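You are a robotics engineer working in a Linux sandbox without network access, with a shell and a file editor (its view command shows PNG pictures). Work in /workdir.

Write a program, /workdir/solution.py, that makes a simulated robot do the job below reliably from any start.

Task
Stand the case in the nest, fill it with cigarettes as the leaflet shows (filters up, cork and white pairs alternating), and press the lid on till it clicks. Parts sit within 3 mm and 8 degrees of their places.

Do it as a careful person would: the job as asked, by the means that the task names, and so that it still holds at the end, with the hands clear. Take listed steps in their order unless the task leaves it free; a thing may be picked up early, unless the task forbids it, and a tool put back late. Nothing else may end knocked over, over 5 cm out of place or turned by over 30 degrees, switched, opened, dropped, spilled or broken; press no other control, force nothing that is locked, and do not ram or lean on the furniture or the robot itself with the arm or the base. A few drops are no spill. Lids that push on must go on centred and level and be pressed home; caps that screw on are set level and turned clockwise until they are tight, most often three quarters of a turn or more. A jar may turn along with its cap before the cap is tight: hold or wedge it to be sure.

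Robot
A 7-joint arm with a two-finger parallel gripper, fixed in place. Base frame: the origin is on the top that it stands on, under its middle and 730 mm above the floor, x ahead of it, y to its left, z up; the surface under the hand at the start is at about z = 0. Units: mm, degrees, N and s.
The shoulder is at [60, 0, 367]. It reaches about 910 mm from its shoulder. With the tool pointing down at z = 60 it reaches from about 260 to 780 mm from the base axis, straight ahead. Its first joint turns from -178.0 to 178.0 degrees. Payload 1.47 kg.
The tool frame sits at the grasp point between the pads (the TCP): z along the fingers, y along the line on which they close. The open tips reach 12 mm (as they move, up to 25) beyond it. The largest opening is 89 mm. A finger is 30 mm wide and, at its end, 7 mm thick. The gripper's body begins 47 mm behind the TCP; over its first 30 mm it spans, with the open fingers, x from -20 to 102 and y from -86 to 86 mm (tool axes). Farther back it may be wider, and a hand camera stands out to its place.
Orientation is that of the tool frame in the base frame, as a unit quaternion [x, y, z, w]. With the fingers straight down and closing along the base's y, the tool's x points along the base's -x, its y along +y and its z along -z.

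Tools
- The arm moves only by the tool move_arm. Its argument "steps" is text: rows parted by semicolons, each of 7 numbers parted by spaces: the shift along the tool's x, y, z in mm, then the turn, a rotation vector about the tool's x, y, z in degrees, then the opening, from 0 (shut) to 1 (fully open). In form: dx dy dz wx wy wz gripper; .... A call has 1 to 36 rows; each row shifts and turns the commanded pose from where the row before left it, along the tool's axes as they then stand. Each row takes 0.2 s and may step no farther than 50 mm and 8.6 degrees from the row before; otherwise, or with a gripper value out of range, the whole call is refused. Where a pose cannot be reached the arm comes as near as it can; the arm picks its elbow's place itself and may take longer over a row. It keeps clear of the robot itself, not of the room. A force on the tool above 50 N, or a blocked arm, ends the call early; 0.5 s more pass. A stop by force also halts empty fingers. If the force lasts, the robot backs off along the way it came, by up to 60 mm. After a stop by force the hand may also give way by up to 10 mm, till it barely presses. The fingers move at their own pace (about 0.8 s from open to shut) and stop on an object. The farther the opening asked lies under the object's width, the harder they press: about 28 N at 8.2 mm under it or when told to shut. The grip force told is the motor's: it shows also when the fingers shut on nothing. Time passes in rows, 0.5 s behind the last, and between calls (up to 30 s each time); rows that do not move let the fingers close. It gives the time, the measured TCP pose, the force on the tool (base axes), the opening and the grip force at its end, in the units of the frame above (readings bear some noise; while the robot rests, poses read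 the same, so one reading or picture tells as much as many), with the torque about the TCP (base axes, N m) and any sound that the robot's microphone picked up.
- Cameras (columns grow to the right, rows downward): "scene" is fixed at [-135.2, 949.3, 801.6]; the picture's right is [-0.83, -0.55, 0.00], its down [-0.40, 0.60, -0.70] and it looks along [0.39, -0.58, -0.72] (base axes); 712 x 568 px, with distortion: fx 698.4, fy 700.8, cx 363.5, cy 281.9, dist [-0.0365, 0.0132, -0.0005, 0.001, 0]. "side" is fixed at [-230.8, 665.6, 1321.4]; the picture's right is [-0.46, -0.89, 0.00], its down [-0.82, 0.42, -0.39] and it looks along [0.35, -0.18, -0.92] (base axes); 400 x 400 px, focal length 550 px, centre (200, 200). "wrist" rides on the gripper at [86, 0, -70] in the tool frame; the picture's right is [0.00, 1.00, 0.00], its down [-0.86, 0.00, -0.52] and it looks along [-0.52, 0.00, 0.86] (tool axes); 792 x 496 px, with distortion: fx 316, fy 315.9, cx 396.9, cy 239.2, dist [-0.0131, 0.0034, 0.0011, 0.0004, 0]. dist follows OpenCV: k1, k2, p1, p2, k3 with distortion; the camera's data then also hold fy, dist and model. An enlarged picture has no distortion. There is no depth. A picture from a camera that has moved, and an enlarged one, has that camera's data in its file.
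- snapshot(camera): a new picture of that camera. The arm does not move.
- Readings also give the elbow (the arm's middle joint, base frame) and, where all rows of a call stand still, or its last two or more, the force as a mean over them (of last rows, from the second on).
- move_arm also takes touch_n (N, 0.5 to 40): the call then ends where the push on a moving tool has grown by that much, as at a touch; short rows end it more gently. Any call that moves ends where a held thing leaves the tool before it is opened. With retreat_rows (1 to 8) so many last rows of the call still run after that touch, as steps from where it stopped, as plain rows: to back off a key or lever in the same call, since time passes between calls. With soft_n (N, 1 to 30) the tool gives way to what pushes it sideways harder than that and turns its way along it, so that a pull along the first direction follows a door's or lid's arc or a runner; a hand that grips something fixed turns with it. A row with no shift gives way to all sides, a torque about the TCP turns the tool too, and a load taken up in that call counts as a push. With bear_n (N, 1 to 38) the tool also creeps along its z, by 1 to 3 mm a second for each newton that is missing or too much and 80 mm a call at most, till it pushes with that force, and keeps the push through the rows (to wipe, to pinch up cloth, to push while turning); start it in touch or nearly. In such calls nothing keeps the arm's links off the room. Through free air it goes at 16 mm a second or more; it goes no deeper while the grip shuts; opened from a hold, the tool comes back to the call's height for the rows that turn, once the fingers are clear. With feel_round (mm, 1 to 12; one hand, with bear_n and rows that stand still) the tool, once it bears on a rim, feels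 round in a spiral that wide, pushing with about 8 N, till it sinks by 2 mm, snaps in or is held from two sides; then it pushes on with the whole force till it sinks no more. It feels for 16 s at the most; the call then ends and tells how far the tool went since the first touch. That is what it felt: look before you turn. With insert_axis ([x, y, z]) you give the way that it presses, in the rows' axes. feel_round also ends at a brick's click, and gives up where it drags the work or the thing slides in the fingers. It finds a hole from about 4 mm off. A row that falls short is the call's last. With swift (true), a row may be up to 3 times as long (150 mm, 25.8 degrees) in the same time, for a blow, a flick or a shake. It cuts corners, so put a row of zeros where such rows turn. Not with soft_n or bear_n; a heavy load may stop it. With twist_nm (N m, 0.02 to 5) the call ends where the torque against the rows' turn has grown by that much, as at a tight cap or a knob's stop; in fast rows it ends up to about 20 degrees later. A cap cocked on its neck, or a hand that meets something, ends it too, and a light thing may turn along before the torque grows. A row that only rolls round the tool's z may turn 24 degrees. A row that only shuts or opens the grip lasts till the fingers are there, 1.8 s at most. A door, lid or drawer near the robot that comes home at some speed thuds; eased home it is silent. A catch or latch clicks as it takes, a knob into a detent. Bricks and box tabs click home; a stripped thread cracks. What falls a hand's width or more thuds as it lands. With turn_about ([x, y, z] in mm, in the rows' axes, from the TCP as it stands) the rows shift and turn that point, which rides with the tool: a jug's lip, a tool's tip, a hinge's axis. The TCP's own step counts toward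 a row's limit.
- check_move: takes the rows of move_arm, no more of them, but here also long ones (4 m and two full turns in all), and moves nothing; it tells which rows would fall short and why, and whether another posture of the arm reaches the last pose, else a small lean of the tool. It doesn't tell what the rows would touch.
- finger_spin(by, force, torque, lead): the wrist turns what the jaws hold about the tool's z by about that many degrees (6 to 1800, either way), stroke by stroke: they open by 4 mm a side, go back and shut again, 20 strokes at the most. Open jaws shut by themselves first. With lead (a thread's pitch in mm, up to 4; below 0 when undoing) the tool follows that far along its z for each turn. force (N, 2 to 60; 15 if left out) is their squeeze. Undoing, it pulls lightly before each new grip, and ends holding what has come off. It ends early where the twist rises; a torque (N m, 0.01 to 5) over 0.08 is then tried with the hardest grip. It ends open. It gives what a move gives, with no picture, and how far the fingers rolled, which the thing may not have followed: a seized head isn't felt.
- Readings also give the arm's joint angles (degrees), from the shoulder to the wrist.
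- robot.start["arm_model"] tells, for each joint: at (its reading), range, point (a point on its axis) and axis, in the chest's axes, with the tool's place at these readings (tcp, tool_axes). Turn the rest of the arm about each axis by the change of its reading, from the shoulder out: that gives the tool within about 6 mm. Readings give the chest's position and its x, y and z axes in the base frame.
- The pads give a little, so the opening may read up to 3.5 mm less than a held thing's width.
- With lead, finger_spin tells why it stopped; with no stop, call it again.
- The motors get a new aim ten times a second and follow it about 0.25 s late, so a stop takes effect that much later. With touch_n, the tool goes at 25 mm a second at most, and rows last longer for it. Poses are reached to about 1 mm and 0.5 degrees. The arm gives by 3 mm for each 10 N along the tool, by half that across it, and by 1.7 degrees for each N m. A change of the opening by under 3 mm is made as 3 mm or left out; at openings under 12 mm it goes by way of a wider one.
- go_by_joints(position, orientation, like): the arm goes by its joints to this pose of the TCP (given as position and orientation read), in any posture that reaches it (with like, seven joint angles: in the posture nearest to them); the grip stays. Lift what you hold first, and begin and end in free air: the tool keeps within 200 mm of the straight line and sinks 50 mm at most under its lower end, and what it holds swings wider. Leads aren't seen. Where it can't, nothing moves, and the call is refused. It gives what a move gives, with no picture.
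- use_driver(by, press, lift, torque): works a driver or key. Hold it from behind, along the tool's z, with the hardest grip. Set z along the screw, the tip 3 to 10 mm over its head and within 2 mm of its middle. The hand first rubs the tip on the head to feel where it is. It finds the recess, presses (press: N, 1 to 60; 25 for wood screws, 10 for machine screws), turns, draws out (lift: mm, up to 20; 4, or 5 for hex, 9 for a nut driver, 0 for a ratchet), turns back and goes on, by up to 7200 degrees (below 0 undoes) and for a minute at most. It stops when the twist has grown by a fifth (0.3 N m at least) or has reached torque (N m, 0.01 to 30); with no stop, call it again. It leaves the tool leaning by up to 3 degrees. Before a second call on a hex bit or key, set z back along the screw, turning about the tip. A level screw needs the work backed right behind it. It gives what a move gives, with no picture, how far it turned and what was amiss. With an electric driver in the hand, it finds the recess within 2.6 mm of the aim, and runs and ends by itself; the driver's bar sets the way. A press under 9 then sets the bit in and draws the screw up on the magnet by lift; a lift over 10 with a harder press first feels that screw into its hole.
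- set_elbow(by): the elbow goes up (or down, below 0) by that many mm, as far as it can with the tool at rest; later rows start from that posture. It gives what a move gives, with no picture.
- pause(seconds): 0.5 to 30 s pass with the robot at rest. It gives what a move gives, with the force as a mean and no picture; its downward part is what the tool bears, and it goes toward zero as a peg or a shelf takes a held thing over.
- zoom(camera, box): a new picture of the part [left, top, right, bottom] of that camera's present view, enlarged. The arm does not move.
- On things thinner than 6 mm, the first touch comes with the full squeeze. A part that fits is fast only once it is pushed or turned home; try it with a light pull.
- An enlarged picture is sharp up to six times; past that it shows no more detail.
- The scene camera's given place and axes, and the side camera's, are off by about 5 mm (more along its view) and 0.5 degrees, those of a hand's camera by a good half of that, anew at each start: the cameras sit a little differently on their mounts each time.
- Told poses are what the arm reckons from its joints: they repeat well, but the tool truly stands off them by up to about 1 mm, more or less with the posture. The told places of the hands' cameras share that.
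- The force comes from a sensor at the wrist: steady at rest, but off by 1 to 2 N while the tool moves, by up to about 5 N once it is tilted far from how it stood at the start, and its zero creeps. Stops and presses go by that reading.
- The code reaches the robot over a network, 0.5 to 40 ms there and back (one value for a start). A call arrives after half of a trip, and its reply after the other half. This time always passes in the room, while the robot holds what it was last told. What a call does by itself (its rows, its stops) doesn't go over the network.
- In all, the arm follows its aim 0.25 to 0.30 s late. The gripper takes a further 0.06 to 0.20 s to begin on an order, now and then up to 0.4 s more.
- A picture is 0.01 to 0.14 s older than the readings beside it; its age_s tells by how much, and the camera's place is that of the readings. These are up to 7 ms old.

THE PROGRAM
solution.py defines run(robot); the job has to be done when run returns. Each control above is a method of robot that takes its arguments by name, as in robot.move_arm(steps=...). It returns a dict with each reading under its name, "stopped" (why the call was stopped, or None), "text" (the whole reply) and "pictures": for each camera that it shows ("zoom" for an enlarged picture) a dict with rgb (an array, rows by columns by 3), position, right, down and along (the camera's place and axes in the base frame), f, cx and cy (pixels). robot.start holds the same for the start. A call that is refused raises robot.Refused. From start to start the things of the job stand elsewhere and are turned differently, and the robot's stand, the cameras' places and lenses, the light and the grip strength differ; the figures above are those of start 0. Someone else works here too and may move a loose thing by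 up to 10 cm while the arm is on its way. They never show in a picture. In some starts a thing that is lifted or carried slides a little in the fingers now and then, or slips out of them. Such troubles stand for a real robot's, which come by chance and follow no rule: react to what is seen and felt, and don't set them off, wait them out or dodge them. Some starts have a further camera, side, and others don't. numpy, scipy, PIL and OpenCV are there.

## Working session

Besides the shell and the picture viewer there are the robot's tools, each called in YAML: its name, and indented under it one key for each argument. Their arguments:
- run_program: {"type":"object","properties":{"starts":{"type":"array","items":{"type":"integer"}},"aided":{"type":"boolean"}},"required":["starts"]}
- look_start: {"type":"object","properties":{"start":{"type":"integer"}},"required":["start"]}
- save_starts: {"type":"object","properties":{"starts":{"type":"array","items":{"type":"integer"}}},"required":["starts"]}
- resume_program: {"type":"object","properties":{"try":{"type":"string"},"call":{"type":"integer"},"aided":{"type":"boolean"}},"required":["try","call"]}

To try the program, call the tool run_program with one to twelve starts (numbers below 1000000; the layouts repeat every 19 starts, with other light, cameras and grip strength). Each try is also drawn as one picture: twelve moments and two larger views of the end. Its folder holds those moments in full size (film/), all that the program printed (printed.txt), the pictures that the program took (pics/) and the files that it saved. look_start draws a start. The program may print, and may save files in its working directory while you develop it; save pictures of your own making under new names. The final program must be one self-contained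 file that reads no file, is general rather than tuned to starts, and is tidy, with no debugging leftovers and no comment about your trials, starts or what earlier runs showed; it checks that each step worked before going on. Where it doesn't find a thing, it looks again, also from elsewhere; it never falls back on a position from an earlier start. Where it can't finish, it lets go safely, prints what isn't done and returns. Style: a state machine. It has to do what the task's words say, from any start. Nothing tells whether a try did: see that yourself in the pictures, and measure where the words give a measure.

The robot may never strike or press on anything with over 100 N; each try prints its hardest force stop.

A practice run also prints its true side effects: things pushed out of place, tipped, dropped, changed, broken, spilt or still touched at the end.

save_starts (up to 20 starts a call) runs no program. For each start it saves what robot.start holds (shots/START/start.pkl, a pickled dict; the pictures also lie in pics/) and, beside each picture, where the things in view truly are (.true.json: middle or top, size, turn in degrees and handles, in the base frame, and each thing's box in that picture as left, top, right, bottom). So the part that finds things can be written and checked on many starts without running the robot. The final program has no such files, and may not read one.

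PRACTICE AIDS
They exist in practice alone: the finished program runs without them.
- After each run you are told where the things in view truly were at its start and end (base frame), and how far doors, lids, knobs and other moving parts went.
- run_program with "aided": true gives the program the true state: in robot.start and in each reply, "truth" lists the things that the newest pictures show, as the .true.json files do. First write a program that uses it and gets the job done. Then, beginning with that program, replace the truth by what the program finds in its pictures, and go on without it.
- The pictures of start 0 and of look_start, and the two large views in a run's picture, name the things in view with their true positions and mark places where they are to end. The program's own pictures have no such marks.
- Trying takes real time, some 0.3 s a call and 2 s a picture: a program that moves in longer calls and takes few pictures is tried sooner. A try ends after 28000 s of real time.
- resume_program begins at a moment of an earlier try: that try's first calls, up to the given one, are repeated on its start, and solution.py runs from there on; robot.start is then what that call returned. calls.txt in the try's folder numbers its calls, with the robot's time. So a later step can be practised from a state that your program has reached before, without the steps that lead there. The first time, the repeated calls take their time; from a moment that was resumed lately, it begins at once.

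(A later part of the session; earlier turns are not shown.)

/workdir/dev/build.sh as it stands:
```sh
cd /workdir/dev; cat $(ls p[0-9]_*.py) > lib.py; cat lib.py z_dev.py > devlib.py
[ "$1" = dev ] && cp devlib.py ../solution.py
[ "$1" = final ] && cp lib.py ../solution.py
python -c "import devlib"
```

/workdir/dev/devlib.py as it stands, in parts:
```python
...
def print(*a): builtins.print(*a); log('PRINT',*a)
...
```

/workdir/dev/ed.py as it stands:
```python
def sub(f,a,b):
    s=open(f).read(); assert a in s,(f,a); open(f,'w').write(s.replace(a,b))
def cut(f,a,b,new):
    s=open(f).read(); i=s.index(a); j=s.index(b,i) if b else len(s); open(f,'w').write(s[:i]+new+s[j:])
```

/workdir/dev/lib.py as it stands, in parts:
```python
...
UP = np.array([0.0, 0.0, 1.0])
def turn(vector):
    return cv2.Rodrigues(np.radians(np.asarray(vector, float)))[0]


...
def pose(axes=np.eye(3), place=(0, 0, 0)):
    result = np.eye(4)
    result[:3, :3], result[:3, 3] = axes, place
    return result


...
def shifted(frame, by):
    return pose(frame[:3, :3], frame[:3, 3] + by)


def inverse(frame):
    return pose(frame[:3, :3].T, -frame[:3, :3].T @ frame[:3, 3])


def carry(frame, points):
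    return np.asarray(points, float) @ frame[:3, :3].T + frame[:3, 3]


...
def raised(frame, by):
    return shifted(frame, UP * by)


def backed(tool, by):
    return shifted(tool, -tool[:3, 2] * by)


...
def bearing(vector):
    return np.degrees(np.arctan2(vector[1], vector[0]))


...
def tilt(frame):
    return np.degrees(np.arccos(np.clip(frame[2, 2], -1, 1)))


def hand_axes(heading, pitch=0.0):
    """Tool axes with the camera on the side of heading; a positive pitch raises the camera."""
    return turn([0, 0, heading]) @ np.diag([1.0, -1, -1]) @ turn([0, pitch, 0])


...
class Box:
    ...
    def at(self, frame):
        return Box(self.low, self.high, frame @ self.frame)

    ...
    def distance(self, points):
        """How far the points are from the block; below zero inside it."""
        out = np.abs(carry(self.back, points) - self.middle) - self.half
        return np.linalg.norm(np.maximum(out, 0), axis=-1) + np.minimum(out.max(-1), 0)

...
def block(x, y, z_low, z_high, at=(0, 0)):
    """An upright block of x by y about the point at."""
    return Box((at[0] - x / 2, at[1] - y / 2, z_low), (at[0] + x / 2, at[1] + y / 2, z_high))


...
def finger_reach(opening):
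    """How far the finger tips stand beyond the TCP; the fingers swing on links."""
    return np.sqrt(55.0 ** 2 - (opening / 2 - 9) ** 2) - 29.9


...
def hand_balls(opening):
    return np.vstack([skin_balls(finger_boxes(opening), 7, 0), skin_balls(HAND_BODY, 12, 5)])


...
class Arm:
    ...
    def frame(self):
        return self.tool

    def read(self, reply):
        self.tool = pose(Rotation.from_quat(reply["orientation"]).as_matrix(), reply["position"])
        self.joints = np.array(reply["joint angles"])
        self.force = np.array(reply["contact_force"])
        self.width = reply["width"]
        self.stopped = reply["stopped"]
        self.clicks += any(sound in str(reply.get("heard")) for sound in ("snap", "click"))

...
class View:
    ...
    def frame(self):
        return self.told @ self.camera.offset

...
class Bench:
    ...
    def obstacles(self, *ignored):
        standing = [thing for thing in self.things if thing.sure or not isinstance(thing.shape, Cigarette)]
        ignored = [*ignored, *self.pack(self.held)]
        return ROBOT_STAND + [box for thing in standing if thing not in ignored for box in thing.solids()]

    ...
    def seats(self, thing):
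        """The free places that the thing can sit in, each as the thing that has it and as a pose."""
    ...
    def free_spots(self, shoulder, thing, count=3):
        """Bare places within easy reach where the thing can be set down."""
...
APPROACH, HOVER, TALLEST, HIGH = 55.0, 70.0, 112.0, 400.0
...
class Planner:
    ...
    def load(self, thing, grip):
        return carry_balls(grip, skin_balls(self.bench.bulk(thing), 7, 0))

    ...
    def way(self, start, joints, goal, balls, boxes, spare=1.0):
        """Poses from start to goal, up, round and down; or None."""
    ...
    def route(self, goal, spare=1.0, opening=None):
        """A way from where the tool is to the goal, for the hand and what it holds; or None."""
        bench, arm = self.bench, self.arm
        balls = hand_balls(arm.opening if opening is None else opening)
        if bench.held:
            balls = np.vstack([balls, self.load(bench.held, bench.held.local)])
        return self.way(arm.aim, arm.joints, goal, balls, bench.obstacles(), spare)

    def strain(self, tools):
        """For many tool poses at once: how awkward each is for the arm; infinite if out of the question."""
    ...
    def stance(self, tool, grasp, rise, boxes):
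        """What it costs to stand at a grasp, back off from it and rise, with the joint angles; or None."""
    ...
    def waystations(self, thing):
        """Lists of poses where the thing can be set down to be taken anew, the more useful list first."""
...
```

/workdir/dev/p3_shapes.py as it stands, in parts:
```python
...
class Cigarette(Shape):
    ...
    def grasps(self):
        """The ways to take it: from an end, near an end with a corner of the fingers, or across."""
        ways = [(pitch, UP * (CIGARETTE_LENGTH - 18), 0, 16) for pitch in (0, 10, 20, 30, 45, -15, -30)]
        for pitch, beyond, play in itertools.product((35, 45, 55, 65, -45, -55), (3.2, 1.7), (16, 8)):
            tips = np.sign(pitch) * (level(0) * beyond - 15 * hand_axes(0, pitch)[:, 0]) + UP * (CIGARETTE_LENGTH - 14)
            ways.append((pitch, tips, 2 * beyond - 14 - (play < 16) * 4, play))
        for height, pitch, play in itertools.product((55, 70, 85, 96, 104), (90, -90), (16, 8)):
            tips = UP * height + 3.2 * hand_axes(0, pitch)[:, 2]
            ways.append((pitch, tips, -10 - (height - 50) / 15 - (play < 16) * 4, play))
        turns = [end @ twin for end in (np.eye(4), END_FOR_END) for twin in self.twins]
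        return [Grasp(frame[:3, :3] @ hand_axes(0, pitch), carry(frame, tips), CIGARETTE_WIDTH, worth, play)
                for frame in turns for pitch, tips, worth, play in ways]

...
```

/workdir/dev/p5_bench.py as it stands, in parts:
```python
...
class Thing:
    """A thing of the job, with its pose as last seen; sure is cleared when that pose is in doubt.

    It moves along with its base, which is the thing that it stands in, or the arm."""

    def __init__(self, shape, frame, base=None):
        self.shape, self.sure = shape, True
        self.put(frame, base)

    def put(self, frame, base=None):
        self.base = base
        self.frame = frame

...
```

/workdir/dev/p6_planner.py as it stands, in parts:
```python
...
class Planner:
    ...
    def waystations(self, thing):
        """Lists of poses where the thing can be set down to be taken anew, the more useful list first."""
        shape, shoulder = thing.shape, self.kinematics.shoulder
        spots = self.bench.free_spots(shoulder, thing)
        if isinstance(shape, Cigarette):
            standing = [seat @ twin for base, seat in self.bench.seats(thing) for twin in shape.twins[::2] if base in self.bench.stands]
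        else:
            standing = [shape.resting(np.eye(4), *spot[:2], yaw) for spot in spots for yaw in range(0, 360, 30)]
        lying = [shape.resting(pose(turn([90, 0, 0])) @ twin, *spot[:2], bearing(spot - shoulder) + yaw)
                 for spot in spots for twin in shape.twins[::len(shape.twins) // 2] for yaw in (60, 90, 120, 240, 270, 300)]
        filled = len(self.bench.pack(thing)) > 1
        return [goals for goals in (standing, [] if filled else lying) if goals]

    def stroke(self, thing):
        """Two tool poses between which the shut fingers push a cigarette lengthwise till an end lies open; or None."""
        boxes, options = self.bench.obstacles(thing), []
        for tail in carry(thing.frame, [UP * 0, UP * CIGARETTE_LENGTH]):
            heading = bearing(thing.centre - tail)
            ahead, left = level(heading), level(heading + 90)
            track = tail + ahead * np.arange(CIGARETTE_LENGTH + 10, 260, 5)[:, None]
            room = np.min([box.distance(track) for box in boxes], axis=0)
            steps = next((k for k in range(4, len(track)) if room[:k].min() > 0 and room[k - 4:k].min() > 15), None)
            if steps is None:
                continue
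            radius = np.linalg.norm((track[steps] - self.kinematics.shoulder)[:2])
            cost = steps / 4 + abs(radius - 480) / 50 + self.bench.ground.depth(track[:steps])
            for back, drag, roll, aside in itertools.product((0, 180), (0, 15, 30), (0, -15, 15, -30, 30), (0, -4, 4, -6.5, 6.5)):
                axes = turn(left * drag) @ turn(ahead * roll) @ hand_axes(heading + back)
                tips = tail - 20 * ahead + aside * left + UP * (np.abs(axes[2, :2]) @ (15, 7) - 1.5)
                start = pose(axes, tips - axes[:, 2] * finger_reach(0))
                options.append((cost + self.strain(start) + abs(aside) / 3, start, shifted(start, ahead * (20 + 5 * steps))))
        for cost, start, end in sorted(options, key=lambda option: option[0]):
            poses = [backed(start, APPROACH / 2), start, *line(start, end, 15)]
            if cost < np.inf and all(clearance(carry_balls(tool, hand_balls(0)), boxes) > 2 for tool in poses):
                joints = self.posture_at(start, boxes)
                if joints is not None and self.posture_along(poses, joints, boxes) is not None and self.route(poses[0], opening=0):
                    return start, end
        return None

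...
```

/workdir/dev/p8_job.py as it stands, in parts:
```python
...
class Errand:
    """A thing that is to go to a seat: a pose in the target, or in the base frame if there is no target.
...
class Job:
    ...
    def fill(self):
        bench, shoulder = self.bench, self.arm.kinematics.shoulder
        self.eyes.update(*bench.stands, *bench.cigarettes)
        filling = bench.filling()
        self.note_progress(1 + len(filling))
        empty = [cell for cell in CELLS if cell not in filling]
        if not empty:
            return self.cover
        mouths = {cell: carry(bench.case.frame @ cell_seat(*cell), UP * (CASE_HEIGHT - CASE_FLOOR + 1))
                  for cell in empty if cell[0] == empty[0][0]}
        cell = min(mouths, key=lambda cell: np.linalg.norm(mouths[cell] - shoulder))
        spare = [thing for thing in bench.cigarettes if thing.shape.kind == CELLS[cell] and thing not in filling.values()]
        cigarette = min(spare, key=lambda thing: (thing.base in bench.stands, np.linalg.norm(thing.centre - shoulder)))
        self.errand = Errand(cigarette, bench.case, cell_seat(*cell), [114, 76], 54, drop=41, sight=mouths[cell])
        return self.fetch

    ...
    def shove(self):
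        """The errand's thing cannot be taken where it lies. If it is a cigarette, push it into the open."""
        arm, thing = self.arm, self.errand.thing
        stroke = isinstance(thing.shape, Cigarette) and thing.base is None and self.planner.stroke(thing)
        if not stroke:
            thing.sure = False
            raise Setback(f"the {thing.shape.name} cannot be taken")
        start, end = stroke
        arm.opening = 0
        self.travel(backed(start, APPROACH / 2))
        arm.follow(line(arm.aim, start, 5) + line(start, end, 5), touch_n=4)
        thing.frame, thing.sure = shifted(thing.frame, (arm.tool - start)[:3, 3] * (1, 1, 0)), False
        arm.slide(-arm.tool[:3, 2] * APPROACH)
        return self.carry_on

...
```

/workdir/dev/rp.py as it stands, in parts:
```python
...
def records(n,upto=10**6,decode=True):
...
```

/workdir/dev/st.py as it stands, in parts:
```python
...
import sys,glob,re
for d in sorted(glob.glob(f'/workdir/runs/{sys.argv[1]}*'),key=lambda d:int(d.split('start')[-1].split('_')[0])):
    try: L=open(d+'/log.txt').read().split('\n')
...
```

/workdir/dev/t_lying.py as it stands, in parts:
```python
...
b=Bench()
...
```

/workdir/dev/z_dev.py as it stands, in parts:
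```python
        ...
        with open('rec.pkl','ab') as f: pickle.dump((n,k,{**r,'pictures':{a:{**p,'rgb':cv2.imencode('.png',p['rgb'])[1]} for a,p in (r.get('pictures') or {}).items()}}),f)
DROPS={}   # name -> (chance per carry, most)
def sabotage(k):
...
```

```bash
cd /workdir/dev; cat > /tmp/e.py <<'E'
import sys; sys.path.insert(0,'/workdir/dev')
from ed import *
sub('p3_shapes.py','tips = UP * height + 3.2 * hand_axes','tips = UP * height + 3 * hand_axes')
sub('p3_shapes.py','(3.2, 1.7), (16, 8)','(3, 1.7), (16, 8)')
sub('p6_planner.py','''*spot[:2], bearing(spot - shoulder) + yaw)
''','''*spot[:2], bearing(spot - shoulder) + yaw, 0.7)
''')
E
python /tmp/e.py; sh build.sh; timeout 550 python t_lying.py 0 30
```

```text
NONE 3.5798842906951904
cork stand [628. 286.  15.] NONE 3s
white stand [447.  54.   4.] NONE 4s
nest [481. 160.  16.] NONE 4s
cork stand [649. 260.  15.] shove40 NONE 3s
white stand [353. -74.   4.] NONE 3s
nest [538. 139.  16.] shove45 direct lean45/55 4s
cork stand [639. 222.   4.] shove40 NONE 3s
white stand [416.  83.   4.] shove55 NONE 7s
nest [422. 195.   4.] shove40 shove40 shove40 direct lean25/65 12s
cork stand [714. 332.  15.] NONE 1s
white stand [413.  31.  15.] NONE 3s
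nest [495. 144.  16.] NONE 4s
cork stand [680. 481.   4.] NONE 1s
white stand [283. -78.  15.] shove40 direct lean35/55 2s
nest [490. 150.  16.] NONE 4s
cork stand [737. 316.   4.] shove130 direct lean25/65 3s
white stand [432.  67.   4.] NONE 3s
nest [490. 261.   4.] NONE 3s
cork stand [741. 384.  15.] NONE 1s
white stand [423.  43.  15.] direct lean45/55 2s
nest [490. 229.  16.] direct lean29/65 0s
cork stand [692. 356.  15.] NONE 1s
white stand [283. -79.  15.] shove40 direct lean35/55 2s
nest [457. 200.  16.] direct lean45/45 2s
cork stand [584. 273.   4.] shove75 direct lean45/45 3s
white stand [ 308. -115.    4.] direct lean35/55 1s
nest [515. 216.  16.] shove45 shove40 shove40 direct lean45/55 14s
cork stand [550. 303.   4.] shove40 direct lean45/45 3s
white stand [424.  76.   4.] shove45 NONE 6s
nest [516. 214.  16.] shove45 shove40 shove40 direct lean45/55 15s
```

```bash
cd /workdir/dev; cat > /tmp/t.py <<'E'
import sys; sys.path.insert(0,'/workdir/dev'); sys.argv=['',0,0]
exec(open('/workdir/dev/t_lying.py').read().split('t0=time.time(); print')[0])
np.set_printoptions(precision=1)
boxes=b.obstacles(th)
W=p.waystations(th); print([len(w) for w in W], b.free_spots(p.kinematics.shoulder,th))
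for g in th.shape.grasps:
    tool=th.frame@g.tool
    if p.strain(tool)<np.inf and (s:=p.stance(tool,g,50,boxes)):
        ok=[G for G in W[-1] if p.strain(G@g.held)<np.inf]; st=[G for G in ok if p.stance(G@g.held,g,HOVER,boxes)]
        balls=np.vstack([hand_balls(g.width),p.load(th,inverse(g.held))])
        print(carry(g.tool,[0,0,25]),round(180-tilt(tool)),g.opening,'reach',bool(p.route(backed(tool,APPROACH),opening=g.opening)),len(ok),len(st),[bool(p.way(raised(tool,50),s[1],raised(G@g.held,HOVER),balls,boxes)) for G in st[:3]], [round(180-tilt(G@g.held)) for G in ok[:5]])
E
python /tmp/t.py
```

```text
[96, 36] [array([400., 340.,   0.]), array([330., 400.,   0.]), array([ 490., -210.,    0.])]
[ 3.1  0.  96. ] 0 24.0 reach True 0 0 [] []
[ 3.1  0.  96. ] 0 16.0 reach True 0 0 [] []
[  3.1   0.  104. ] 0 24.0 reach True 0 0 [] []
[  3.1   0.  104. ] 0 16.0 reach True 0 0 [] []
[ 3.1 -0.  96. ] 0 24.0 reach True 0 0 [] []
[ 3.1 -0.  96. ] 0 16.0 reach True 0 0 [] []
[  3.1  -0.  104. ] 0 24.0 reach True 0 0 [] []
[  3.1  -0.  104. ] 0 16.0 reach True 0 0 [] []
```

```bash
cd /workdir/dev; cat > /tmp/e.py <<'E'
import sys; sys.path.insert(0,'/workdir/dev')
from ed import *
sub('p6_planner.py','shape.twins[::len(shape.twins) // 2]','twins')
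sub('p6_planner.py','''            standing = [seat @ twin for base, seat in self.bench.seats(thing) for twin in shape.twins[::2] if base in self.bench.stands]
        else:
''','''            twins = shape.twins[::2]
            standing = [seat @ twin for base, seat in self.bench.seats(thing) for twin in twins if base in self.bench.stands]
        else:
            twins = shape.twins
''')
E
python /tmp/e.py; sh build.sh; timeout 550 python t_lying.py 0 30
```

```text
way1 2.066784143447876
cork stand [628. 286.  15.] way1 3s
white stand [447.  54.   4.] way1 2s
nest [481. 160.  16.] NONE 5s
cork stand [649. 260.  15.] way1 1s
white stand [353. -74.   4.] NONE 3s
nest [538. 139.  16.] way1 3s
cork stand [639. 222.   4.] way1 1s
white stand [416.  83.   4.] shove55 way1 6s
nest [422. 195.   4.] way1 3s
cork stand [714. 332.  15.] NONE 1s
white stand [413.  31.  15.] way1 3s
nest [495. 144.  16.] NONE 6s
cork stand [680. 481.   4.] NONE 1s
white stand [283. -78.  15.] way1 1s
nest [490. 150.  16.] NONE 5s
cork stand [737. 316.   4.] shove130 direct lean25/65 3s
white stand [432.  67.   4.] way1 2s
nest [490. 261.   4.] way1 2s
cork stand [741. 384.  15.] NONE 1s
white stand [423.  43.  15.] direct lean45/55 2s
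nest [490. 229.  16.] direct lean29/65 0s
cork stand [692. 356.  15.] NONE 2s
white stand [283. -79.  15.] way1 1s
nest [457. 200.  16.] direct lean45/45 2s
cork stand [584. 273.   4.] shove75 direct lean45/45 4s
white stand [ 308. -115.    4.] direct lean35/55 1s
nest [515. 216.  16.] shove45 way1 7s
cork stand [550. 303.   4.] way1 2s
white stand [424.  76.   4.] shove45 way1 6s
nest [516. 214.  16.] shove45 way1 7s
```

```bash
cd /workdir/dev; cat > /tmp/e.py <<'E'
import sys; sys.path.insert(0,'/workdir/dev')
from ed import *
cut('p6_planner.py','            for back, drag, roll, aside in','        for cost, start, end in','''            leans = (0, -15, 15, -30, 30, -45, 45)
            for swivel, drag, roll, aside in itertools.product(range(0, 360, 90), leans, leans, (0, -0.6, 0.6, -0.9, 0.9)):
                axes = turn(left * drag) @ turn(ahead * roll) @ hand_axes(heading + swivel)
                length, width, height = np.abs(np.array([ahead, left, UP]) @ axes[:, :2]) @ (15, 7)
                tips = tail - (length + 5) * ahead + aside * width * left + (height - 1.5) * UP
                start = pose(axes, tips - axes[:, 2] * finger_reach(0))
                if block(30, 14, 0, finger_reach(0)).at(start).distance(tail - ahead * np.arange(40)[:, None]).min() < 1:
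                    end = shifted(start, ahead * (20 + 5 * steps))
                    options.append((cost + self.strain(start) + 2 * abs(aside) - min(drag, 0) / 5, start, end))
''')
E
python /tmp/e.py; sh build.sh; timeout 550 python t_lying.py 0 30 | grep -v "\] way1\|\] direct"
```

```text
way1 2.1378531455993652
nest [481. 160.  16.] NONE 7s
white stand [353. -74.   4.] NONE 4s
white stand [416.  83.   4.] shove55 way1 6s
cork stand [714. 332.  15.] NONE 1s
nest [495. 144.  16.] NONE 8s
cork stand [680. 481.   4.] NONE 2s
nest [490. 150.  16.] NONE 7s
cork stand [737. 316.   4.] shove130 direct lean25/65 4s
cork stand [741. 384.  15.] NONE 2s
cork stand [692. 356.  15.] NONE 3s
cork stand [584. 273.   4.] shove75 direct lean45/45 4s
nest [515. 216.  16.] NONE 8s
white stand [424.  76.   4.] shove45 way1 6s
nest [516. 214.  16.] NONE 7s
```

```bash
cd /workdir/dev; cat > /tmp/e.py <<'E'
import sys; sys.path.insert(0,'/workdir/dev')
from ed import *
sub('p5_bench.py','self.shape, self.sure = shape, True','self.shape, self.sure, self.snags = shape, True, 0')
sub('p5_bench.py','''sure is cleared when that pose is in doubt.

    It moves along with its base, which is the thing that it stands in, or the arm."""''','''sure is cleared when that pose is in doubt.

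    It moves along with its base, which is the thing that it stands in, or the arm.
    snags counts the times that no way was found to take it."""''')
sub('p8_job.py','''        cigarette = min(spare, key=lambda thing: (thing.base in bench.stands, np.linalg.norm(thing.centre - shoulder)))
''','''        spare.sort(key=lambda thing: (thing.snags, thing.base in bench.stands, np.linalg.norm(thing.centre - shoulder)))
''')
sub('p8_job.py','Errand(cigarette, bench.case','Errand(spare[0], bench.case')
sub('p8_job.py','''        if not stroke:
            thing.sure = False
''','''        if not stroke:
            thing.sure, thing.snags = False, thing.snags + 1
''')
sub('z_dev.py','DROPS={} ',"DROPS={'cigarette':(0.5,3)} ")
E
python /tmp/e.py; sh build.sh dev
```

```text
(no output)
```

run_program:
  starts: [54,55,56,57,58,59,60,61]
  aided: true

```text
start 54: the program ran to its end; ended at 583 s after 342 calls; force stops 0; side effects: none; picture: runs/022_start54/film.png
truly, at the start (base frame, mm): packing nest middle [516.0, 153.0, 18.0], turned -6.0 degrees; cigarette case middle [335.0, -203.0, 42.0], turned 109.0 degrees; cork-tipped cigarette middle [675.0, 357.0, 61.0], turned 45.0 degrees; cork-tipped cigarette middle [636.0, 318.0, 61.0], turned 45.0 degrees; cork-tipped cigarette middle [597.0, 279.0, 61.0], turned 45.0 degrees; cork-tipped cigarette middle [732.0, 301.0, 61.0], turned 45.0 degrees; cork-tipped cigarette middle [693.0, 262.0, 61.0], turned 45.0 degrees; cork-tipped cigarette middle [654.0, 223.0, 61.0], turned 45.0 degrees; white-tipped cigarette middle [410.0, -21.0, 61.0], turned 45.0 degrees; white-tipped cigarette middle [375.0, -56.0, 61.0], turned 45.0 degrees; white-tipped cigarette middle [339.0, -92.0, 61.0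], turned 45.0 degrees; white-tipped cigarette middle [304.0, -127.0, 61.0], turned 45.0 degrees; case lid middle [478.0, -60.0, 24.0], turned -13.0 degrees; white tip stand middle [329.0, -46.0, 23.0], turned -135.0 degrees; case leaflet middle [744.0, -32.0, 133.0], turned -133.0 degrees; filter flannel middle [228.0, -302.0, 20.0], its own corners [[216.0, -297.0, 1.0], [112.0, -309.0, 10.0], [132.0, -331.0, 41.0], [358.0, -346.0, 1.0]], 26% lying open
truly, at the end (base frame, mm): packing nest middle [516.0, 153.0, 18.0], turned -6.0 degrees; cigarette case middle [517.0, 153.0, 50.0], turned 174.0 degrees; cork-tipped cigarette middle [541.0, 144.0, 68.0], turned 37.0 degrees; cork-tipped cigarette middle [516.0, 147.0, 68.0], turned 39.0 degrees; cork-tipped cigarette middle [543.0, 157.0, 68.0], turned 40.0 degrees; cork-tipped cigarette middle [518.0, 160.0, 68.0], turned 39.0 degrees; cork-tipped cigarette middle [492.0, 162.0, 68.0], turned -51.0 degrees; white-tipped cigarette middle [529.0, 158.0, 68.0], turned 69.0 degrees; white-tipped cigarette middle [528.0, 146.0, 68.0], turned 88.0 degrees; white-tipped cigarette middle [505.0, 161.0, 68.0], turned 86.0 degrees; white-tipped cigarette middle [503.0, 149.0, 68.0], turned 100.0 degrees; case lid middle [517.0, 154.0, 99.0], turned 174.0 degrees; case leaflet middle [744.0, -32.0, 133.0], turned -133.0 degrees; cork tip stand middle [665.0, 289.0, 23.0], turned -135.0 degrees; white tip stand middle [329.0, -46.0, 23.0], turned -135.0 degrees
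calibrate: the nest is not where it was seen
fetch: the cork cigarette does not come free
recover: the thing slipped out of the fingers
fetch: the thing slipped out of the fingers
Done: the case is filled and shut.
calls 343 cpu 112 mem 255

start 55: the program ran to its end; ended at 706 s after 409 calls; force stops 0; side effects: none; picture: runs/022_start55/film.png
truly, at the start (base frame, mm): packing nest middle [254.0, 407.0, 18.0], turned 85.0 degrees; cigarette case middle [363.0, 738.0, 41.0], turned 8.0 degrees; cork-tipped cigarette middle [325.0, 120.0, 61.0], turned -90.0 degrees; cork-tipped cigarette middle [325.0, 175.0, 61.0], turned -90.0 degrees; cork-tipped cigarette middle [325.0, 230.0, 61.0], turned -90.0 degrees; cork-tipped cigarette middle [245.0, 120.0, 61.0], turned -90.0 degrees; cork-tipped cigarette middle [245.0, 175.0, 61.0], turned -90.0 degrees; cork-tipped cigarette middle [245.0, 230.0, 61.0], turned -90.0 degrees; white-tipped cigarette middle [187.0, 599.0, 61.0], turned -96.0 degrees; white-tipped cigarette middle [192.0, 649.0, 61.0], turned -96.0 degrees; white-tipped cigarette middle [197.0, 698.0, 61.0], turned -96.0 degrees; white-tipped cigarette middle [203.0, 748.0, 61.0], turned -96.0 degrees; case lid middle [343.0, 657.0, 24.0], turned -31.0 degrees; cork tip stand middle [285.0, 175.0, 23.0], turned 90.0 degrees; muslin middle [287.0, -40.0, 22.0], its own corners [[280.0, -76.0, 1.0], [187.0, -72.0, 20.0], [351.0, -40.0, 42.0], [421.0, -56.0, 5.0]], 20% lying open
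truly, at the end (base frame, mm): packing nest middle [254.0, 407.0, 18.0], turned 85.0 degrees; cigarette case middle [254.0, 408.0, 50.0], turned -94.0 degrees; cork-tipped cigarette middle [247.0, 408.0, 68.0], turned 162.0 degrees; cork-tipped cigarette middle [246.0, 383.0, 68.0], turned -49.0 degrees; cork-tipped cigarette middle [249.0, 433.0, 68.0], turned -75.0 degrees; cork-tipped cigarette middle [262.0, 432.0, 68.0], turned -64.0 degrees; cork-tipped cigarette middle [260.0, 407.0, 68.0], turned -64.0 degrees; white-tipped cigarette middle [248.0, 420.0, 68.0], turned -125.0 degrees; white-tipped cigarette middle [261.0, 420.0, 68.0], turned -125.0 degrees; white-tipped cigarette middle [247.0, 396.0, 68.0], turned -127.0 degrees; white-tipped cigarette middle [260.0, 394.0, 68.0], turned -109.0 degrees; case lid middle [254.0, 408.0, 98.0], turned -94.0 degrees; case leaflet middle [15.0, 473.0, 133.0], turned 88.0 degrees; cork tip stand middle [285.0, 176.0, 23.0], turned 90.0 degrees; white tip stand middle [234.0, 669.0, 23.0], turned 84.0 degrees
fetch: the thing slipped out of the fingers
fetch: the thing slipped out of the fingers
deliver: the thing slipped out of the fingers
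fetch: the fingers met something on their way to the cork cigarette
fetch: the fingers met something on their way to the cork cigarette
fetch: the fingers met something on their way to the cork cigarette
fetch: the fingers met something on their way to the cork cigarette
fetch: the fingers met something on their way to the cork cigarette
Done: the case is filled and shut.
calls 410 cpu 127 mem 267

start 56: the program ran to its end; ended at 653 s after 395 calls; force stops 0; side effects: none; picture: runs/022_start56/film.png
truly, at the start (base frame, mm): packing nest middle [336.0, 385.0, 18.0], turned 115.0 degrees; cigarette case middle [169.0, 716.0, 42.0], turned 161.0 degrees; cork-tipped cigarette middle [325.0, 120.0, 61.0], turned -90.0 degrees; cork-tipped cigarette middle [325.0, 175.0, 61.0], turned -90.0 degrees; cork-tipped cigarette middle [325.0, 230.0, 61.0], turned -90.0 degrees; cork-tipped cigarette middle [245.0, 120.0, 61.0], turned -90.0 degrees; cork-tipped cigarette middle [245.0, 175.0, 61.0], turned -90.0 degrees; cork-tipped cigarette middle [245.0, 230.0, 61.0], turned -90.0 degrees; white-tipped cigarette middle [244.0, 602.0, 61.0], turned -90.0 degrees; white-tipped cigarette middle [244.0, 652.0, 61.0], turned -90.0 degrees; white-tipped cigarette middle [245.0, 702.0, 61.0], turned -90.0 degrees; white-tipped cigarette middle [245.0, 752.0, 61.0], turned -90.0 degrees; case lid middle [385.0, 699.0, 25.0], turned -136.0 degrees; cork tip stand middle [285.0, 175.0, 23.0], turned 90.0 degrees; case leaflet middle [20.0, 521.0, 133.0], turned 90.0 degrees
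truly, at the end (base frame, mm): packing nest middle [336.0, 385.0, 18.0], turned 115.0 degrees; cigarette case middle [336.0, 385.0, 50.0], turned 115.0 degrees; cork-tipped cigarette middle [330.0, 382.0, 68.0], turned -65.0 degrees; cork-tipped cigarette middle [319.0, 405.0, 68.0], turned -66.0 degrees; cork-tipped cigarette middle [332.0, 410.0, 68.0], turned -81.0 degrees; cork-tipped cigarette middle [342.0, 359.0, 68.0], turned 160.0 degrees; cork-tipped cigarette middle [352.0, 365.0, 68.0], turned -80.0 degrees; cork-tipped cigarette middle [342.0, 387.0, 68.0], turned -80.0 degrees; white-tipped cigarette middle [336.0, 371.0, 68.0], turned -110.0 degrees; white-tipped cigarette middle [346.0, 377.0, 68.0], turned -110.0 degrees; white-tipped cigarette middle [325.0, 395.0, 68.0], turned -110.0 degrees; white-tipped cigarette middle [337.0, 399.0, 68.0], turned -113.0 degrees; case lid middle [336.0, 385.0, 98.0], turned -65.0 degrees; cork tip stand middle [285.0, 175.0, 23.0], turned 90.0 degrees; case leaflet middle [20.0, 521.0, 133.0], turned 90.0 degrees; white tip stand middle [285.0, 677.0, 23.0], turned 90.0 degrees
deliver: the thing slipped out of the fingers
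deliver: the thing slipped out of the fingers
deliver: the thing slipped out of the fingers
Done: the case is filled and shut.
calls 396 cpu 111 mem 266

start 57: the program ran to its end; ended at 415 s after 223 calls; force stops 0; side effects: none; picture: runs/022_start57/film.png
truly, at the start (base frame, mm): packing nest middle [264.0, 480.0, 18.0], turned -153.0 degrees; cigarette case middle [237.0, 216.0, 47.0], turned -38.0 degrees; cork-tipped cigarette middle [225.0, 730.0, 61.0], turned 90.0 degrees; cork-tipped cigarette middle [225.0, 675.0, 61.0], turned 90.0 degrees; cork-tipped cigarette middle [225.0, 620.0, 61.0], turned 90.0 degrees; cork-tipped cigarette middle [305.0, 730.0, 61.0], turned 90.0 degrees; cork-tipped cigarette middle [305.0, 675.0, 61.0], turned 90.0 degrees; cork-tipped cigarette middle [305.0, 620.0, 61.0], turned 90.0 degrees; white-tipped cigarette middle [305.0, 275.0, 61.0], turned 90.0 degrees; white-tipped cigarette middle [305.0, 225.0, 61.0], turned 90.0 degrees; white-tipped cigarette middle [305.0, 175.0, 61.0], turned 90.0 degrees; white-tipped cigarette middle [305.0, 125.0, 61.0], turned 90.0 degrees; case lid middle [380.0, 94.0, 18.0], turned -85.0 degrees
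truly, at the end (base frame, mm): packing nest middle [264.0, 480.0, 18.0], turned -153.0 degrees; cigarette case middle [264.0, 481.0, 50.0], turned 27.0 degrees; cork-tipped cigarette middle [280.0, 672.0, 42.0], turned 97.0 degrees; cork-tipped cigarette middle [267.0, 476.0, 68.0], turned 87.0 degrees; cork-tipped cigarette middle [289.0, 487.0, 68.0], turned 84.0 degrees; cork-tipped cigarette middle [305.0, 730.0, 61.0], turned 90.0 degrees; cork-tipped cigarette middle [262.0, 486.0, 68.0], turned 104.0 degrees; cork-tipped cigarette middle [283.0, 497.0, 68.0], turned 87.0 degrees; white-tipped cigarette middle [305.0, 275.0, 61.0], turned 90.0 degrees; white-tipped cigarette middle [305.0, 225.0, 61.0], turned 90.0 degrees; white-tipped cigarette middle [305.0, 175.0, 61.0], turned 90.0 degrees; white-tipped cigarette middle [305.0, 125.0, 61.0], turned 90.0 degrees; case lid middle [380.0, 94.0, 18.0], turned -85.0 degrees
fetch: the thing slipped out of the fingers
deliver: the thing slipped out of the fingers
deliver: the thing slipped out of the fingers
fill: the arm was stopped on its way
fill: the arm was stopped on its way
fill: the arm was stopped on its way
fill: the arm was stopped on its way
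fill: the arm was stopped on its way
fill: the arm was stopped on its way
fill: the arm was stopped on its way
fill: the arm was stopped on its way
fill: the arm was stopped on its way
fill: the arm was stopped on its way
fill: the arm was stopped on its way
fill: the arm was stopped on its way
fill: the arm was stopped on its way
Not done: 6 of the cells have no cigarette of their kind; the lid has not clicked home
calls 224 cpu 95 mem 250

start 58: the program ran to its end; ended at 534 s after 329 calls; force stops 0; side effects: none; picture: runs/022_start58/film.png
truly, at the start (base frame, mm): packing nest middle [235.0, 339.0, 18.0], turned 83.0 degrees; cigarette case middle [269.0, 160.0, 47.0], turned -79.0 degrees; cork-tipped cigarette middle [218.0, 614.0, 61.0], turned 93.0 degrees; cork-tipped cigarette middle [220.0, 559.0, 61.0], turned 93.0 degrees; cork-tipped cigarette middle [223.0, 504.0, 61.0], turned 93.0 degrees; cork-tipped cigarette middle [298.0, 618.0, 61.0], turned 93.0 degrees; cork-tipped cigarette middle [300.0, 563.0, 61.0], turned 93.0 degrees; cork-tipped cigarette middle [303.0, 508.0, 61.0], turned 93.0 degrees; white-tipped cigarette middle [355.0, 131.0, 61.0], turned 75.0 degrees; white-tipped cigarette middle [342.0, 83.0, 61.0], turned 75.0 degrees; white-tipped cigarette middle [330.0, 35.0, 61.0], turned 75.0 degrees; white-tipped cigarette middle [317.0, -14.0, 61.0], turned 75.0 degrees; case lid middle [390.0, 0.0, 24.0], turned -49.0 degrees; cork tip stand middle [260.0, 561.0, 23.0], turned -87.0 degrees; case leaflet middle [563.0, 319.0, 133.0], turned -89.0 degrees; white tip stand middle [297.0, 69.0, 23.0], turned -105.0 degrees
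truly, at the end (base frame, mm): packing nest middle [235.0, 339.0, 18.0], turned 83.0 degrees; cigarette case middle [236.0, 339.0, 50.0], turned -97.0 degrees; white-tipped cigarette middle [232.0, 353.0, 68.0], turned 115.0 degrees; white-tipped cigarette middle [241.0, 326.0, 68.0], turned 115.0 degrees; white-tipped cigarette middle [228.0, 327.0, 68.0], turned 129.0 degrees; case lid middle [236.0, 339.0, 98.0], turned -97.0 degrees; cork tip stand middle [261.0, 561.0, 23.0], turned -87.0 degrees; case leaflet middle [563.0, 319.0, 133.0], turned -89.0 degrees; white tip stand middle [297.0, 69.0, 23.0], turned -105.0 degrees
fetch: the thing slipped out of the fingers
fetch: the thing slipped out of the fingers
deliver: the thing slipped out of the fingers
Done: the case is filled and shut.
calls 330 cpu 92 mem 256

start 59: the program ran to its end; ended at 638 s after 372 calls; force stops 0; side effects: none; picture: runs/022_start59/film.png
truly, at the start (base frame, mm): packing nest middle [456.0, 121.0, 18.0], turned -79.0 degrees; cigarette case middle [279.0, -61.0, 47.0], turned -157.0 degrees; cork-tipped cigarette middle [675.0, 357.0, 61.0], turned 45.0 degrees; cork-tipped cigarette middle [636.0, 318.0, 61.0], turned 45.0 degrees; cork-tipped cigarette middle [597.0, 279.0, 61.0], turned 45.0 degrees; cork-tipped cigarette middle [732.0, 301.0, 61.0], turned 45.0 degrees; cork-tipped cigarette middle [693.0, 262.0, 61.0], turned 45.0 degrees; cork-tipped cigarette middle [654.0, 223.0, 61.0], turned 45.0 degrees; white-tipped cigarette middle [410.0, -21.0, 61.0], turned 45.0 degrees; white-tipped cigarette middle [375.0, -57.0, 61.0], turned 45.0 degrees; white-tipped cigarette middle [339.0, -92.0, 61.0], turned 45.0 degrees; white-tipped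 cigarette middle [304.0, -127.0, 61.0], turned 45.0 degrees; case lid middle [396.0, -136.0, 24.0], turned 19.0 degrees; white tip stand middle [329.0, -46.0, 23.0], turned -135.0 degrees; case leaflet middle [705.0, -70.0, 133.0], turned -132.0 degrees; cork tip stand middle [665.0, 290.0, 23.0], turned -135.0 degrees
truly, at the end (base frame, mm): packing nest middle [456.0, 121.0, 18.0], turned -79.0 degrees; cigarette case middle [456.0, 122.0, 50.0], turned 101.0 degrees; cork-tipped cigarette middle [454.0, 96.0, 68.0], turned 27.0 degrees; cork-tipped cigarette middle [449.0, 121.0, 68.0], turned 27.0 degrees; cork-tipped cigarette middle [444.0, 145.0, 68.0], turned 42.0 degrees; cork-tipped cigarette middle [466.0, 99.0, 68.0], turned 50.0 degrees; cork-tipped cigarette middle [462.0, 123.0, 68.0], turned 131.0 degrees; cork-tipped cigarette middle [457.0, 147.0, 68.0], turned 56.0 degrees; white-tipped cigarette middle [464.0, 112.0, 68.0], turned 54.0 degrees; white-tipped cigarette middle [452.0, 109.0, 68.0], turned 76.0 degrees; white-tipped cigarette middle [459.0, 136.0, 68.0], turned 76.0 degrees; white-tipped cigarette middle [447.0, 133.0, 68.0], turned 171.0 degrees; case lid middle [456.0, 122.0, 98.0], turned -79.0 degrees; white tip stand middle [329.0, -46.0, 23.0], turned -135.0 degrees; case leaflet middle [705.0, -70.0, 133.0], turned -132.0 degrees; cork tip stand middle [665.0, 290.0, 23.0], turned -135.0 degrees
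deliver: the thing slipped out of the fingers
fetch: the thing slipped out of the fingers
fetch: the thing slipped out of the fingers
deliver: the thing slipped out of the fingers
Done: the case is filled and shut.
calls 373 cpu 108 mem 253

start 60: the program ran to its end; ended at 600 s after 371 calls; force stops 0; side effects: none; picture: runs/022_start60/film.png
truly, at the start (base frame, mm): packing nest middle [225.0, 371.0, 18.0], turned 95.0 degrees; cigarette case middle [308.0, 724.0, 47.0], turned 3.0 degrees; cork-tipped cigarette middle [325.0, 120.0, 61.0], turned -90.0 degrees; cork-tipped cigarette middle [325.0, 175.0, 61.0], turned -90.0 degrees; cork-tipped cigarette middle [325.0, 230.0, 61.0], turned -90.0 degrees; cork-tipped cigarette middle [245.0, 120.0, 61.0], turned -90.0 degrees; cork-tipped cigarette middle [245.0, 175.0, 61.0], turned -90.0 degrees; cork-tipped cigarette middle [245.0, 230.0, 61.0], turned -90.0 degrees; white-tipped cigarette middle [249.0, 576.0, 61.0], turned -88.0 degrees; white-tipped cigarette middle [247.0, 626.0, 61.0], turned -88.0 degrees; white-tipped cigarette middle [245.0, 676.0, 61.0], turned -88.0 degrees; white-tipped cigarette middle [243.0, 726.0, 61.0], turned -88.0 degrees; case lid middle [382.0, 612.0, 25.0], turned 79.0 degrees; case leaflet middle [4.0, 440.0, 133.0], turned 95.0 degrees; white tip stand middle [286.0, 653.0, 23.0], turned 92.0 degrees; cork tip stand middle [285.0, 175.0, 23.0], turned 90.0 degrees
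truly, at the end (base frame, mm): packing nest middle [225.0, 371.0, 18.0], turned 95.0 degrees; cigarette case middle [225.0, 372.0, 50.0], turned -85.0 degrees; cork-tipped cigarette middle [218.0, 372.0, 68.0], turned -55.0 degrees; cork-tipped cigarette middle [220.0, 346.0, 68.0], turned -80.0 degrees; cork-tipped cigarette middle [217.0, 397.0, 68.0], turned -59.0 degrees; cork-tipped cigarette middle [228.0, 397.0, 68.0], turned -66.0 degrees; cork-tipped cigarette middle [231.0, 372.0, 68.0], turned -70.0 degrees; white-tipped cigarette middle [217.0, 384.0, 68.0], turned -46.0 degrees; white-tipped cigarette middle [230.0, 384.0, 68.0], turned -100.0 degrees; white-tipped cigarette middle [219.0, 360.0, 68.0], turned -99.0 degrees; white-tipped cigarette middle [233.0, 360.0, 68.0], turned -100.0 degrees; case lid middle [225.0, 372.0, 98.0], turned -85.0 degrees; case leaflet middle [4.0, 440.0, 133.0], turned 95.0 degrees; cork tip stand middle [285.0, 175.0, 23.0], turned 90.0 degrees; white tip stand middle [286.0, 653.0, 23.0], turned 92.0 degrees
fetch: the thing slipped out of the fingers
fetch: the thing slipped out of the fingers
deliver: the thing slipped out of the fingers
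deliver: the thing slipped out of the fingers
Done: the case is filled and shut.
calls 372 cpu 107 mem 250

start 61: the program ran to its end; ended at 600 s after 343 calls; force stops 0; side effects: none; picture: runs/022_start61/film.png
truly, at the start (base frame, mm): packing nest middle [216.0, 423.0, 18.0], turned 44.0 degrees; cigarette case middle [190.0, 193.0, 47.0], turned -56.0 degrees; cork-tipped cigarette middle [225.0, 730.0, 61.0], turned 90.0 degrees; cork-tipped cigarette middle [225.0, 675.0, 61.0], turned 90.0 degrees; cork-tipped cigarette middle [225.0, 620.0, 61.0], turned 90.0 degrees; cork-tipped cigarette middle [305.0, 730.0, 61.0], turned 90.0 degrees; cork-tipped cigarette middle [305.0, 675.0, 61.0], turned 90.0 degrees; cork-tipped cigarette middle [305.0, 620.0, 61.0], turned 90.0 degrees; white-tipped cigarette middle [305.0, 275.0, 61.0], turned 90.0 degrees; white-tipped cigarette middle [305.0, 225.0, 61.0], turned 90.0 degrees; white-tipped cigarette middle [305.0, 175.0, 61.0], turned 90.0 degrees; white-tipped cigarette middle [305.0, 125.0, 61.0], turned 90.0 degrees; case lid middle [342.0, 76.0, 24.0], turned -163.0 degrees; cork tip stand middle [265.0, 675.0, 23.0], turned -90.0 degrees
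truly, at the end (base frame, mm): packing nest middle [216.0, 423.0, 18.0], turned 44.0 degrees; cigarette case middle [216.0, 424.0, 50.0], turned 44.0 degrees; cork-tipped cigarette middle [239.0, 437.0, 68.0], turned 90.0 degrees; cork-tipped cigarette middle [220.0, 420.0, 68.0], turned 93.0 degrees; cork-tipped cigarette middle [203.0, 402.0, 68.0], turned 90.0 degrees; cork-tipped cigarette middle [230.0, 447.0, 68.0], turned 165.0 degrees; cork-tipped cigarette middle [213.0, 429.0, 68.0], turned -92.0 degrees; cork-tipped cigarette middle [194.0, 411.0, 68.0], turned 90.0 degrees; white-tipped cigarette middle [221.0, 437.0, 68.0], turned 117.0 degrees; white-tipped cigarette middle [230.0, 428.0, 68.0], turned 120.0 degrees; white-tipped cigarette middle [204.0, 420.0, 68.0], turned 120.0 degrees; white-tipped cigarette middle [212.0, 410.0, 68.0], turned 137.0 degrees; case lid middle [216.0, 424.0, 98.0], turned 44.0 degrees; white tip stand middle [265.0, 200.0, 23.0], turned -90.0 degrees; case leaflet middle [545.0, 387.0, 133.0], turned -87.0 degrees; cork tip stand middle [265.0, 675.0, 23.0], turned -90.0 degrees
deliver: the thing slipped out of the fingers
deliver: the thing slipped out of the fingers
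fetch: the thing slipped out of the fingers
Done: the case is filled and shut.
calls 344 cpu 101 mem 259
```

```bash
cd /workdir/dev; cat > chk.py <<'E'
"""end state from the recorded truth of aided runs: python chk.py 022"""
import sys,glob,numpy as np
from rp import records
for d in sorted(glob.glob(f'/workdir/runs/{sys.argv[1]}*'),key=lambda d:int(d.split('start')[-1].split('_')[0])):
    run=d.split('/')[-1]; R=records(run,decode=False); T=[]
    for _,_,r in R:
        t=r.get('truth')
        if t is not None: T.append([x for x in (t['things'] if isinstance(t,dict) else t) if 'centre' in x])
    if not T: continue
    first,last={},{}
    for t in T:
        for x in t: first.setdefault(x['name'],x); last[x['name']]=x
    c=last['cigarette case']; a=np.radians(c['yaw']); cells={}
    for t in T:
        cs=[x for x in t if x['name']=='cigarette case']
        if not cs: continue
        for x in t:
            if 'tipped' in x['name']:
                p=np.array(x['centre'])-cs[0]['centre']; u,v=p[0]*np.cos(a)+p[1]*np.sin(a),-p[0]*np.sin(a)+p[1]*np.cos(a)
                if abs(u)<32 and abs(v)<13 and abs(p[2]-18)<3: cells[round(u/12.6),int(np.sign(v))]=x['name'][0]+('!' if x['tilt']>20 else '')
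    moved={n:round(float(np.linalg.norm(np.subtract(first[n]['centre'],last[n]['centre'])))) for n in first if 'tipped' not in n and n not in('cigarette case','case lid')}
    print(run,''.join(cells.get((i,j),'-') for j in(-1,1) for i in range(-2,3)),'lid',last['case lid']['centre'][2],last['case lid']['tilt'],{k:v for k,v in moved.items() if v>2})
E
python chk.py 022; python chk.py 021 | cut -c1-90; grep -n -B9 -A12 -m1 "arm was stopped" ../runs/022_start57/log.txt | cut -c1-210
```

```text
022_start54 cwcwccwcwc lid 99.0 0 {}
022_start55 cwcwccwcwc lid 98.0 0 {}
022_start56 cwcwccwcwc lid 98.0 0 {}
022_start57 --c-c--c-c lid 18.0 90 {}
022_start58 cwcwccwcwc lid 98.0 0 {}
022_start59 cwcwccwcwc lid 98.0 0 {}
022_start60 cwcwccwcwc lid 98.0 0 {}
022_start61 cwcwccwcwc lid 98.0 0 {}
021_start46 cwcwccwcwc lid 98.0 0 {}
021_start47 cwcwccwcwc lid 98.0 0 {}
021_start48 cwcwccwcwc lid 98.0 0 {}
021_start49 c-c-cc-cwc lid 24.0 109 {}
021_start50 cwcwccwcwc lid 98.0 0 {}
021_start51 cwcwccwcwc lid 98.0 0 {}
021_start52 cwcwccwcwc lid 98.0 0 {}
021_start53 cwcwccwcwc lid 98.0 0 {}
87-[167] idstick cork cigarette [271.4 676.9  57.8] tilt 12.0 moved [ 3.5 -0.1 -5.3] 9.5deg q0.40 m0.63 err [-8.6  4.9 15.8] tilt 56
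88-[167] idstick cork cigarette [313.3 623.5  53.7] tilt 3.1 moved [10.8  2.9 -7.3] 5.5deg q0.18 m0.35 err [ 33.3 -48.5  11.7] tilt 56
89-[167] idstick cork cigarette [290.  673.9  60.2] tilt 10.3 moved [-12.5  -1.7  -0.8] 10.3deg q0.25 m0.63 err [10.   1.9 18.2] tilt 56
90-[167] idstick cork cigarette [277.7 677.1  65.5] tilt 26.3 moved [-0.3 -0.4 -0.1] 4.9deg q0.55 m0.84 err [-2.3  5.1 23.5] tilt 56
91-[171] idstick cork cigarette [314.8 510.   19.3] tilt 81.8 moved [ 0.2 -3.5 -1.4] 1.6deg q0.28 m0.37 err [ 31.8  13.  -48.7] tilt 0
92-[171] idstick cork cigarette [281.1 496.8  70.3] tilt 1.8 moved [9.7 4.7 1.5] 6.5deg q0.82 m0.67 err [-1.9 -0.2  2.3] tilt 0
93-[171] idstick cork cigarette [284.6 484.8  70.2] tilt 2.3 moved [7.5 3.9 1.4] 2.4deg q0.82 m0.67 err [-4.4 -2.2  2.2] tilt 0
94-[171] idstick cork cigarette [317.1 511.   15. ] tilt 90.0 moved [ 1.6 -1.4  1.9] 4.8deg q0.24 m0.55 err [ 34.1  14.  -53. ] tilt 0
95-[184] suggest cork cigarette [100.  45. 114.] [-351.  633.   27.] [-166.  707.   87.] [-312.  805.   29.] 13.7s err [-167.  -430.7   45.7] tilt 0
96:[187] PRINT fill: the arm was stopped on its way
97-[189] PRINT fill: the arm was stopped on its way
98-[191] PRINT fill: the arm was stopped on its way
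99-[194] PRINT fill: the arm was stopped on its way
100-[197] PRINT fill: the arm was stopped on its way
101-[199] REFUSED go_by_joints it found no way there; nothing moved
102-[199] untwist [-111.4  -40.   -29.8  160.6  -15.9  102.  -119.7]
103-[200] PRINT fill: the arm was stopped on its way
104-[202] REFUSED go_by_joints it found no way there; nothing moved
105-[202] untwist [-111.4  -40.   -29.8  160.6  -15.9  102.  -119.7]
106-[203] PRINT fill: the arm was stopped on its way
107-[205] REFUSED go_by_joints it found no way there; nothing moved
108-[205] untwist [-111.4  -40.   -29.8  160.6  -15.9  102.  -119.7]
```

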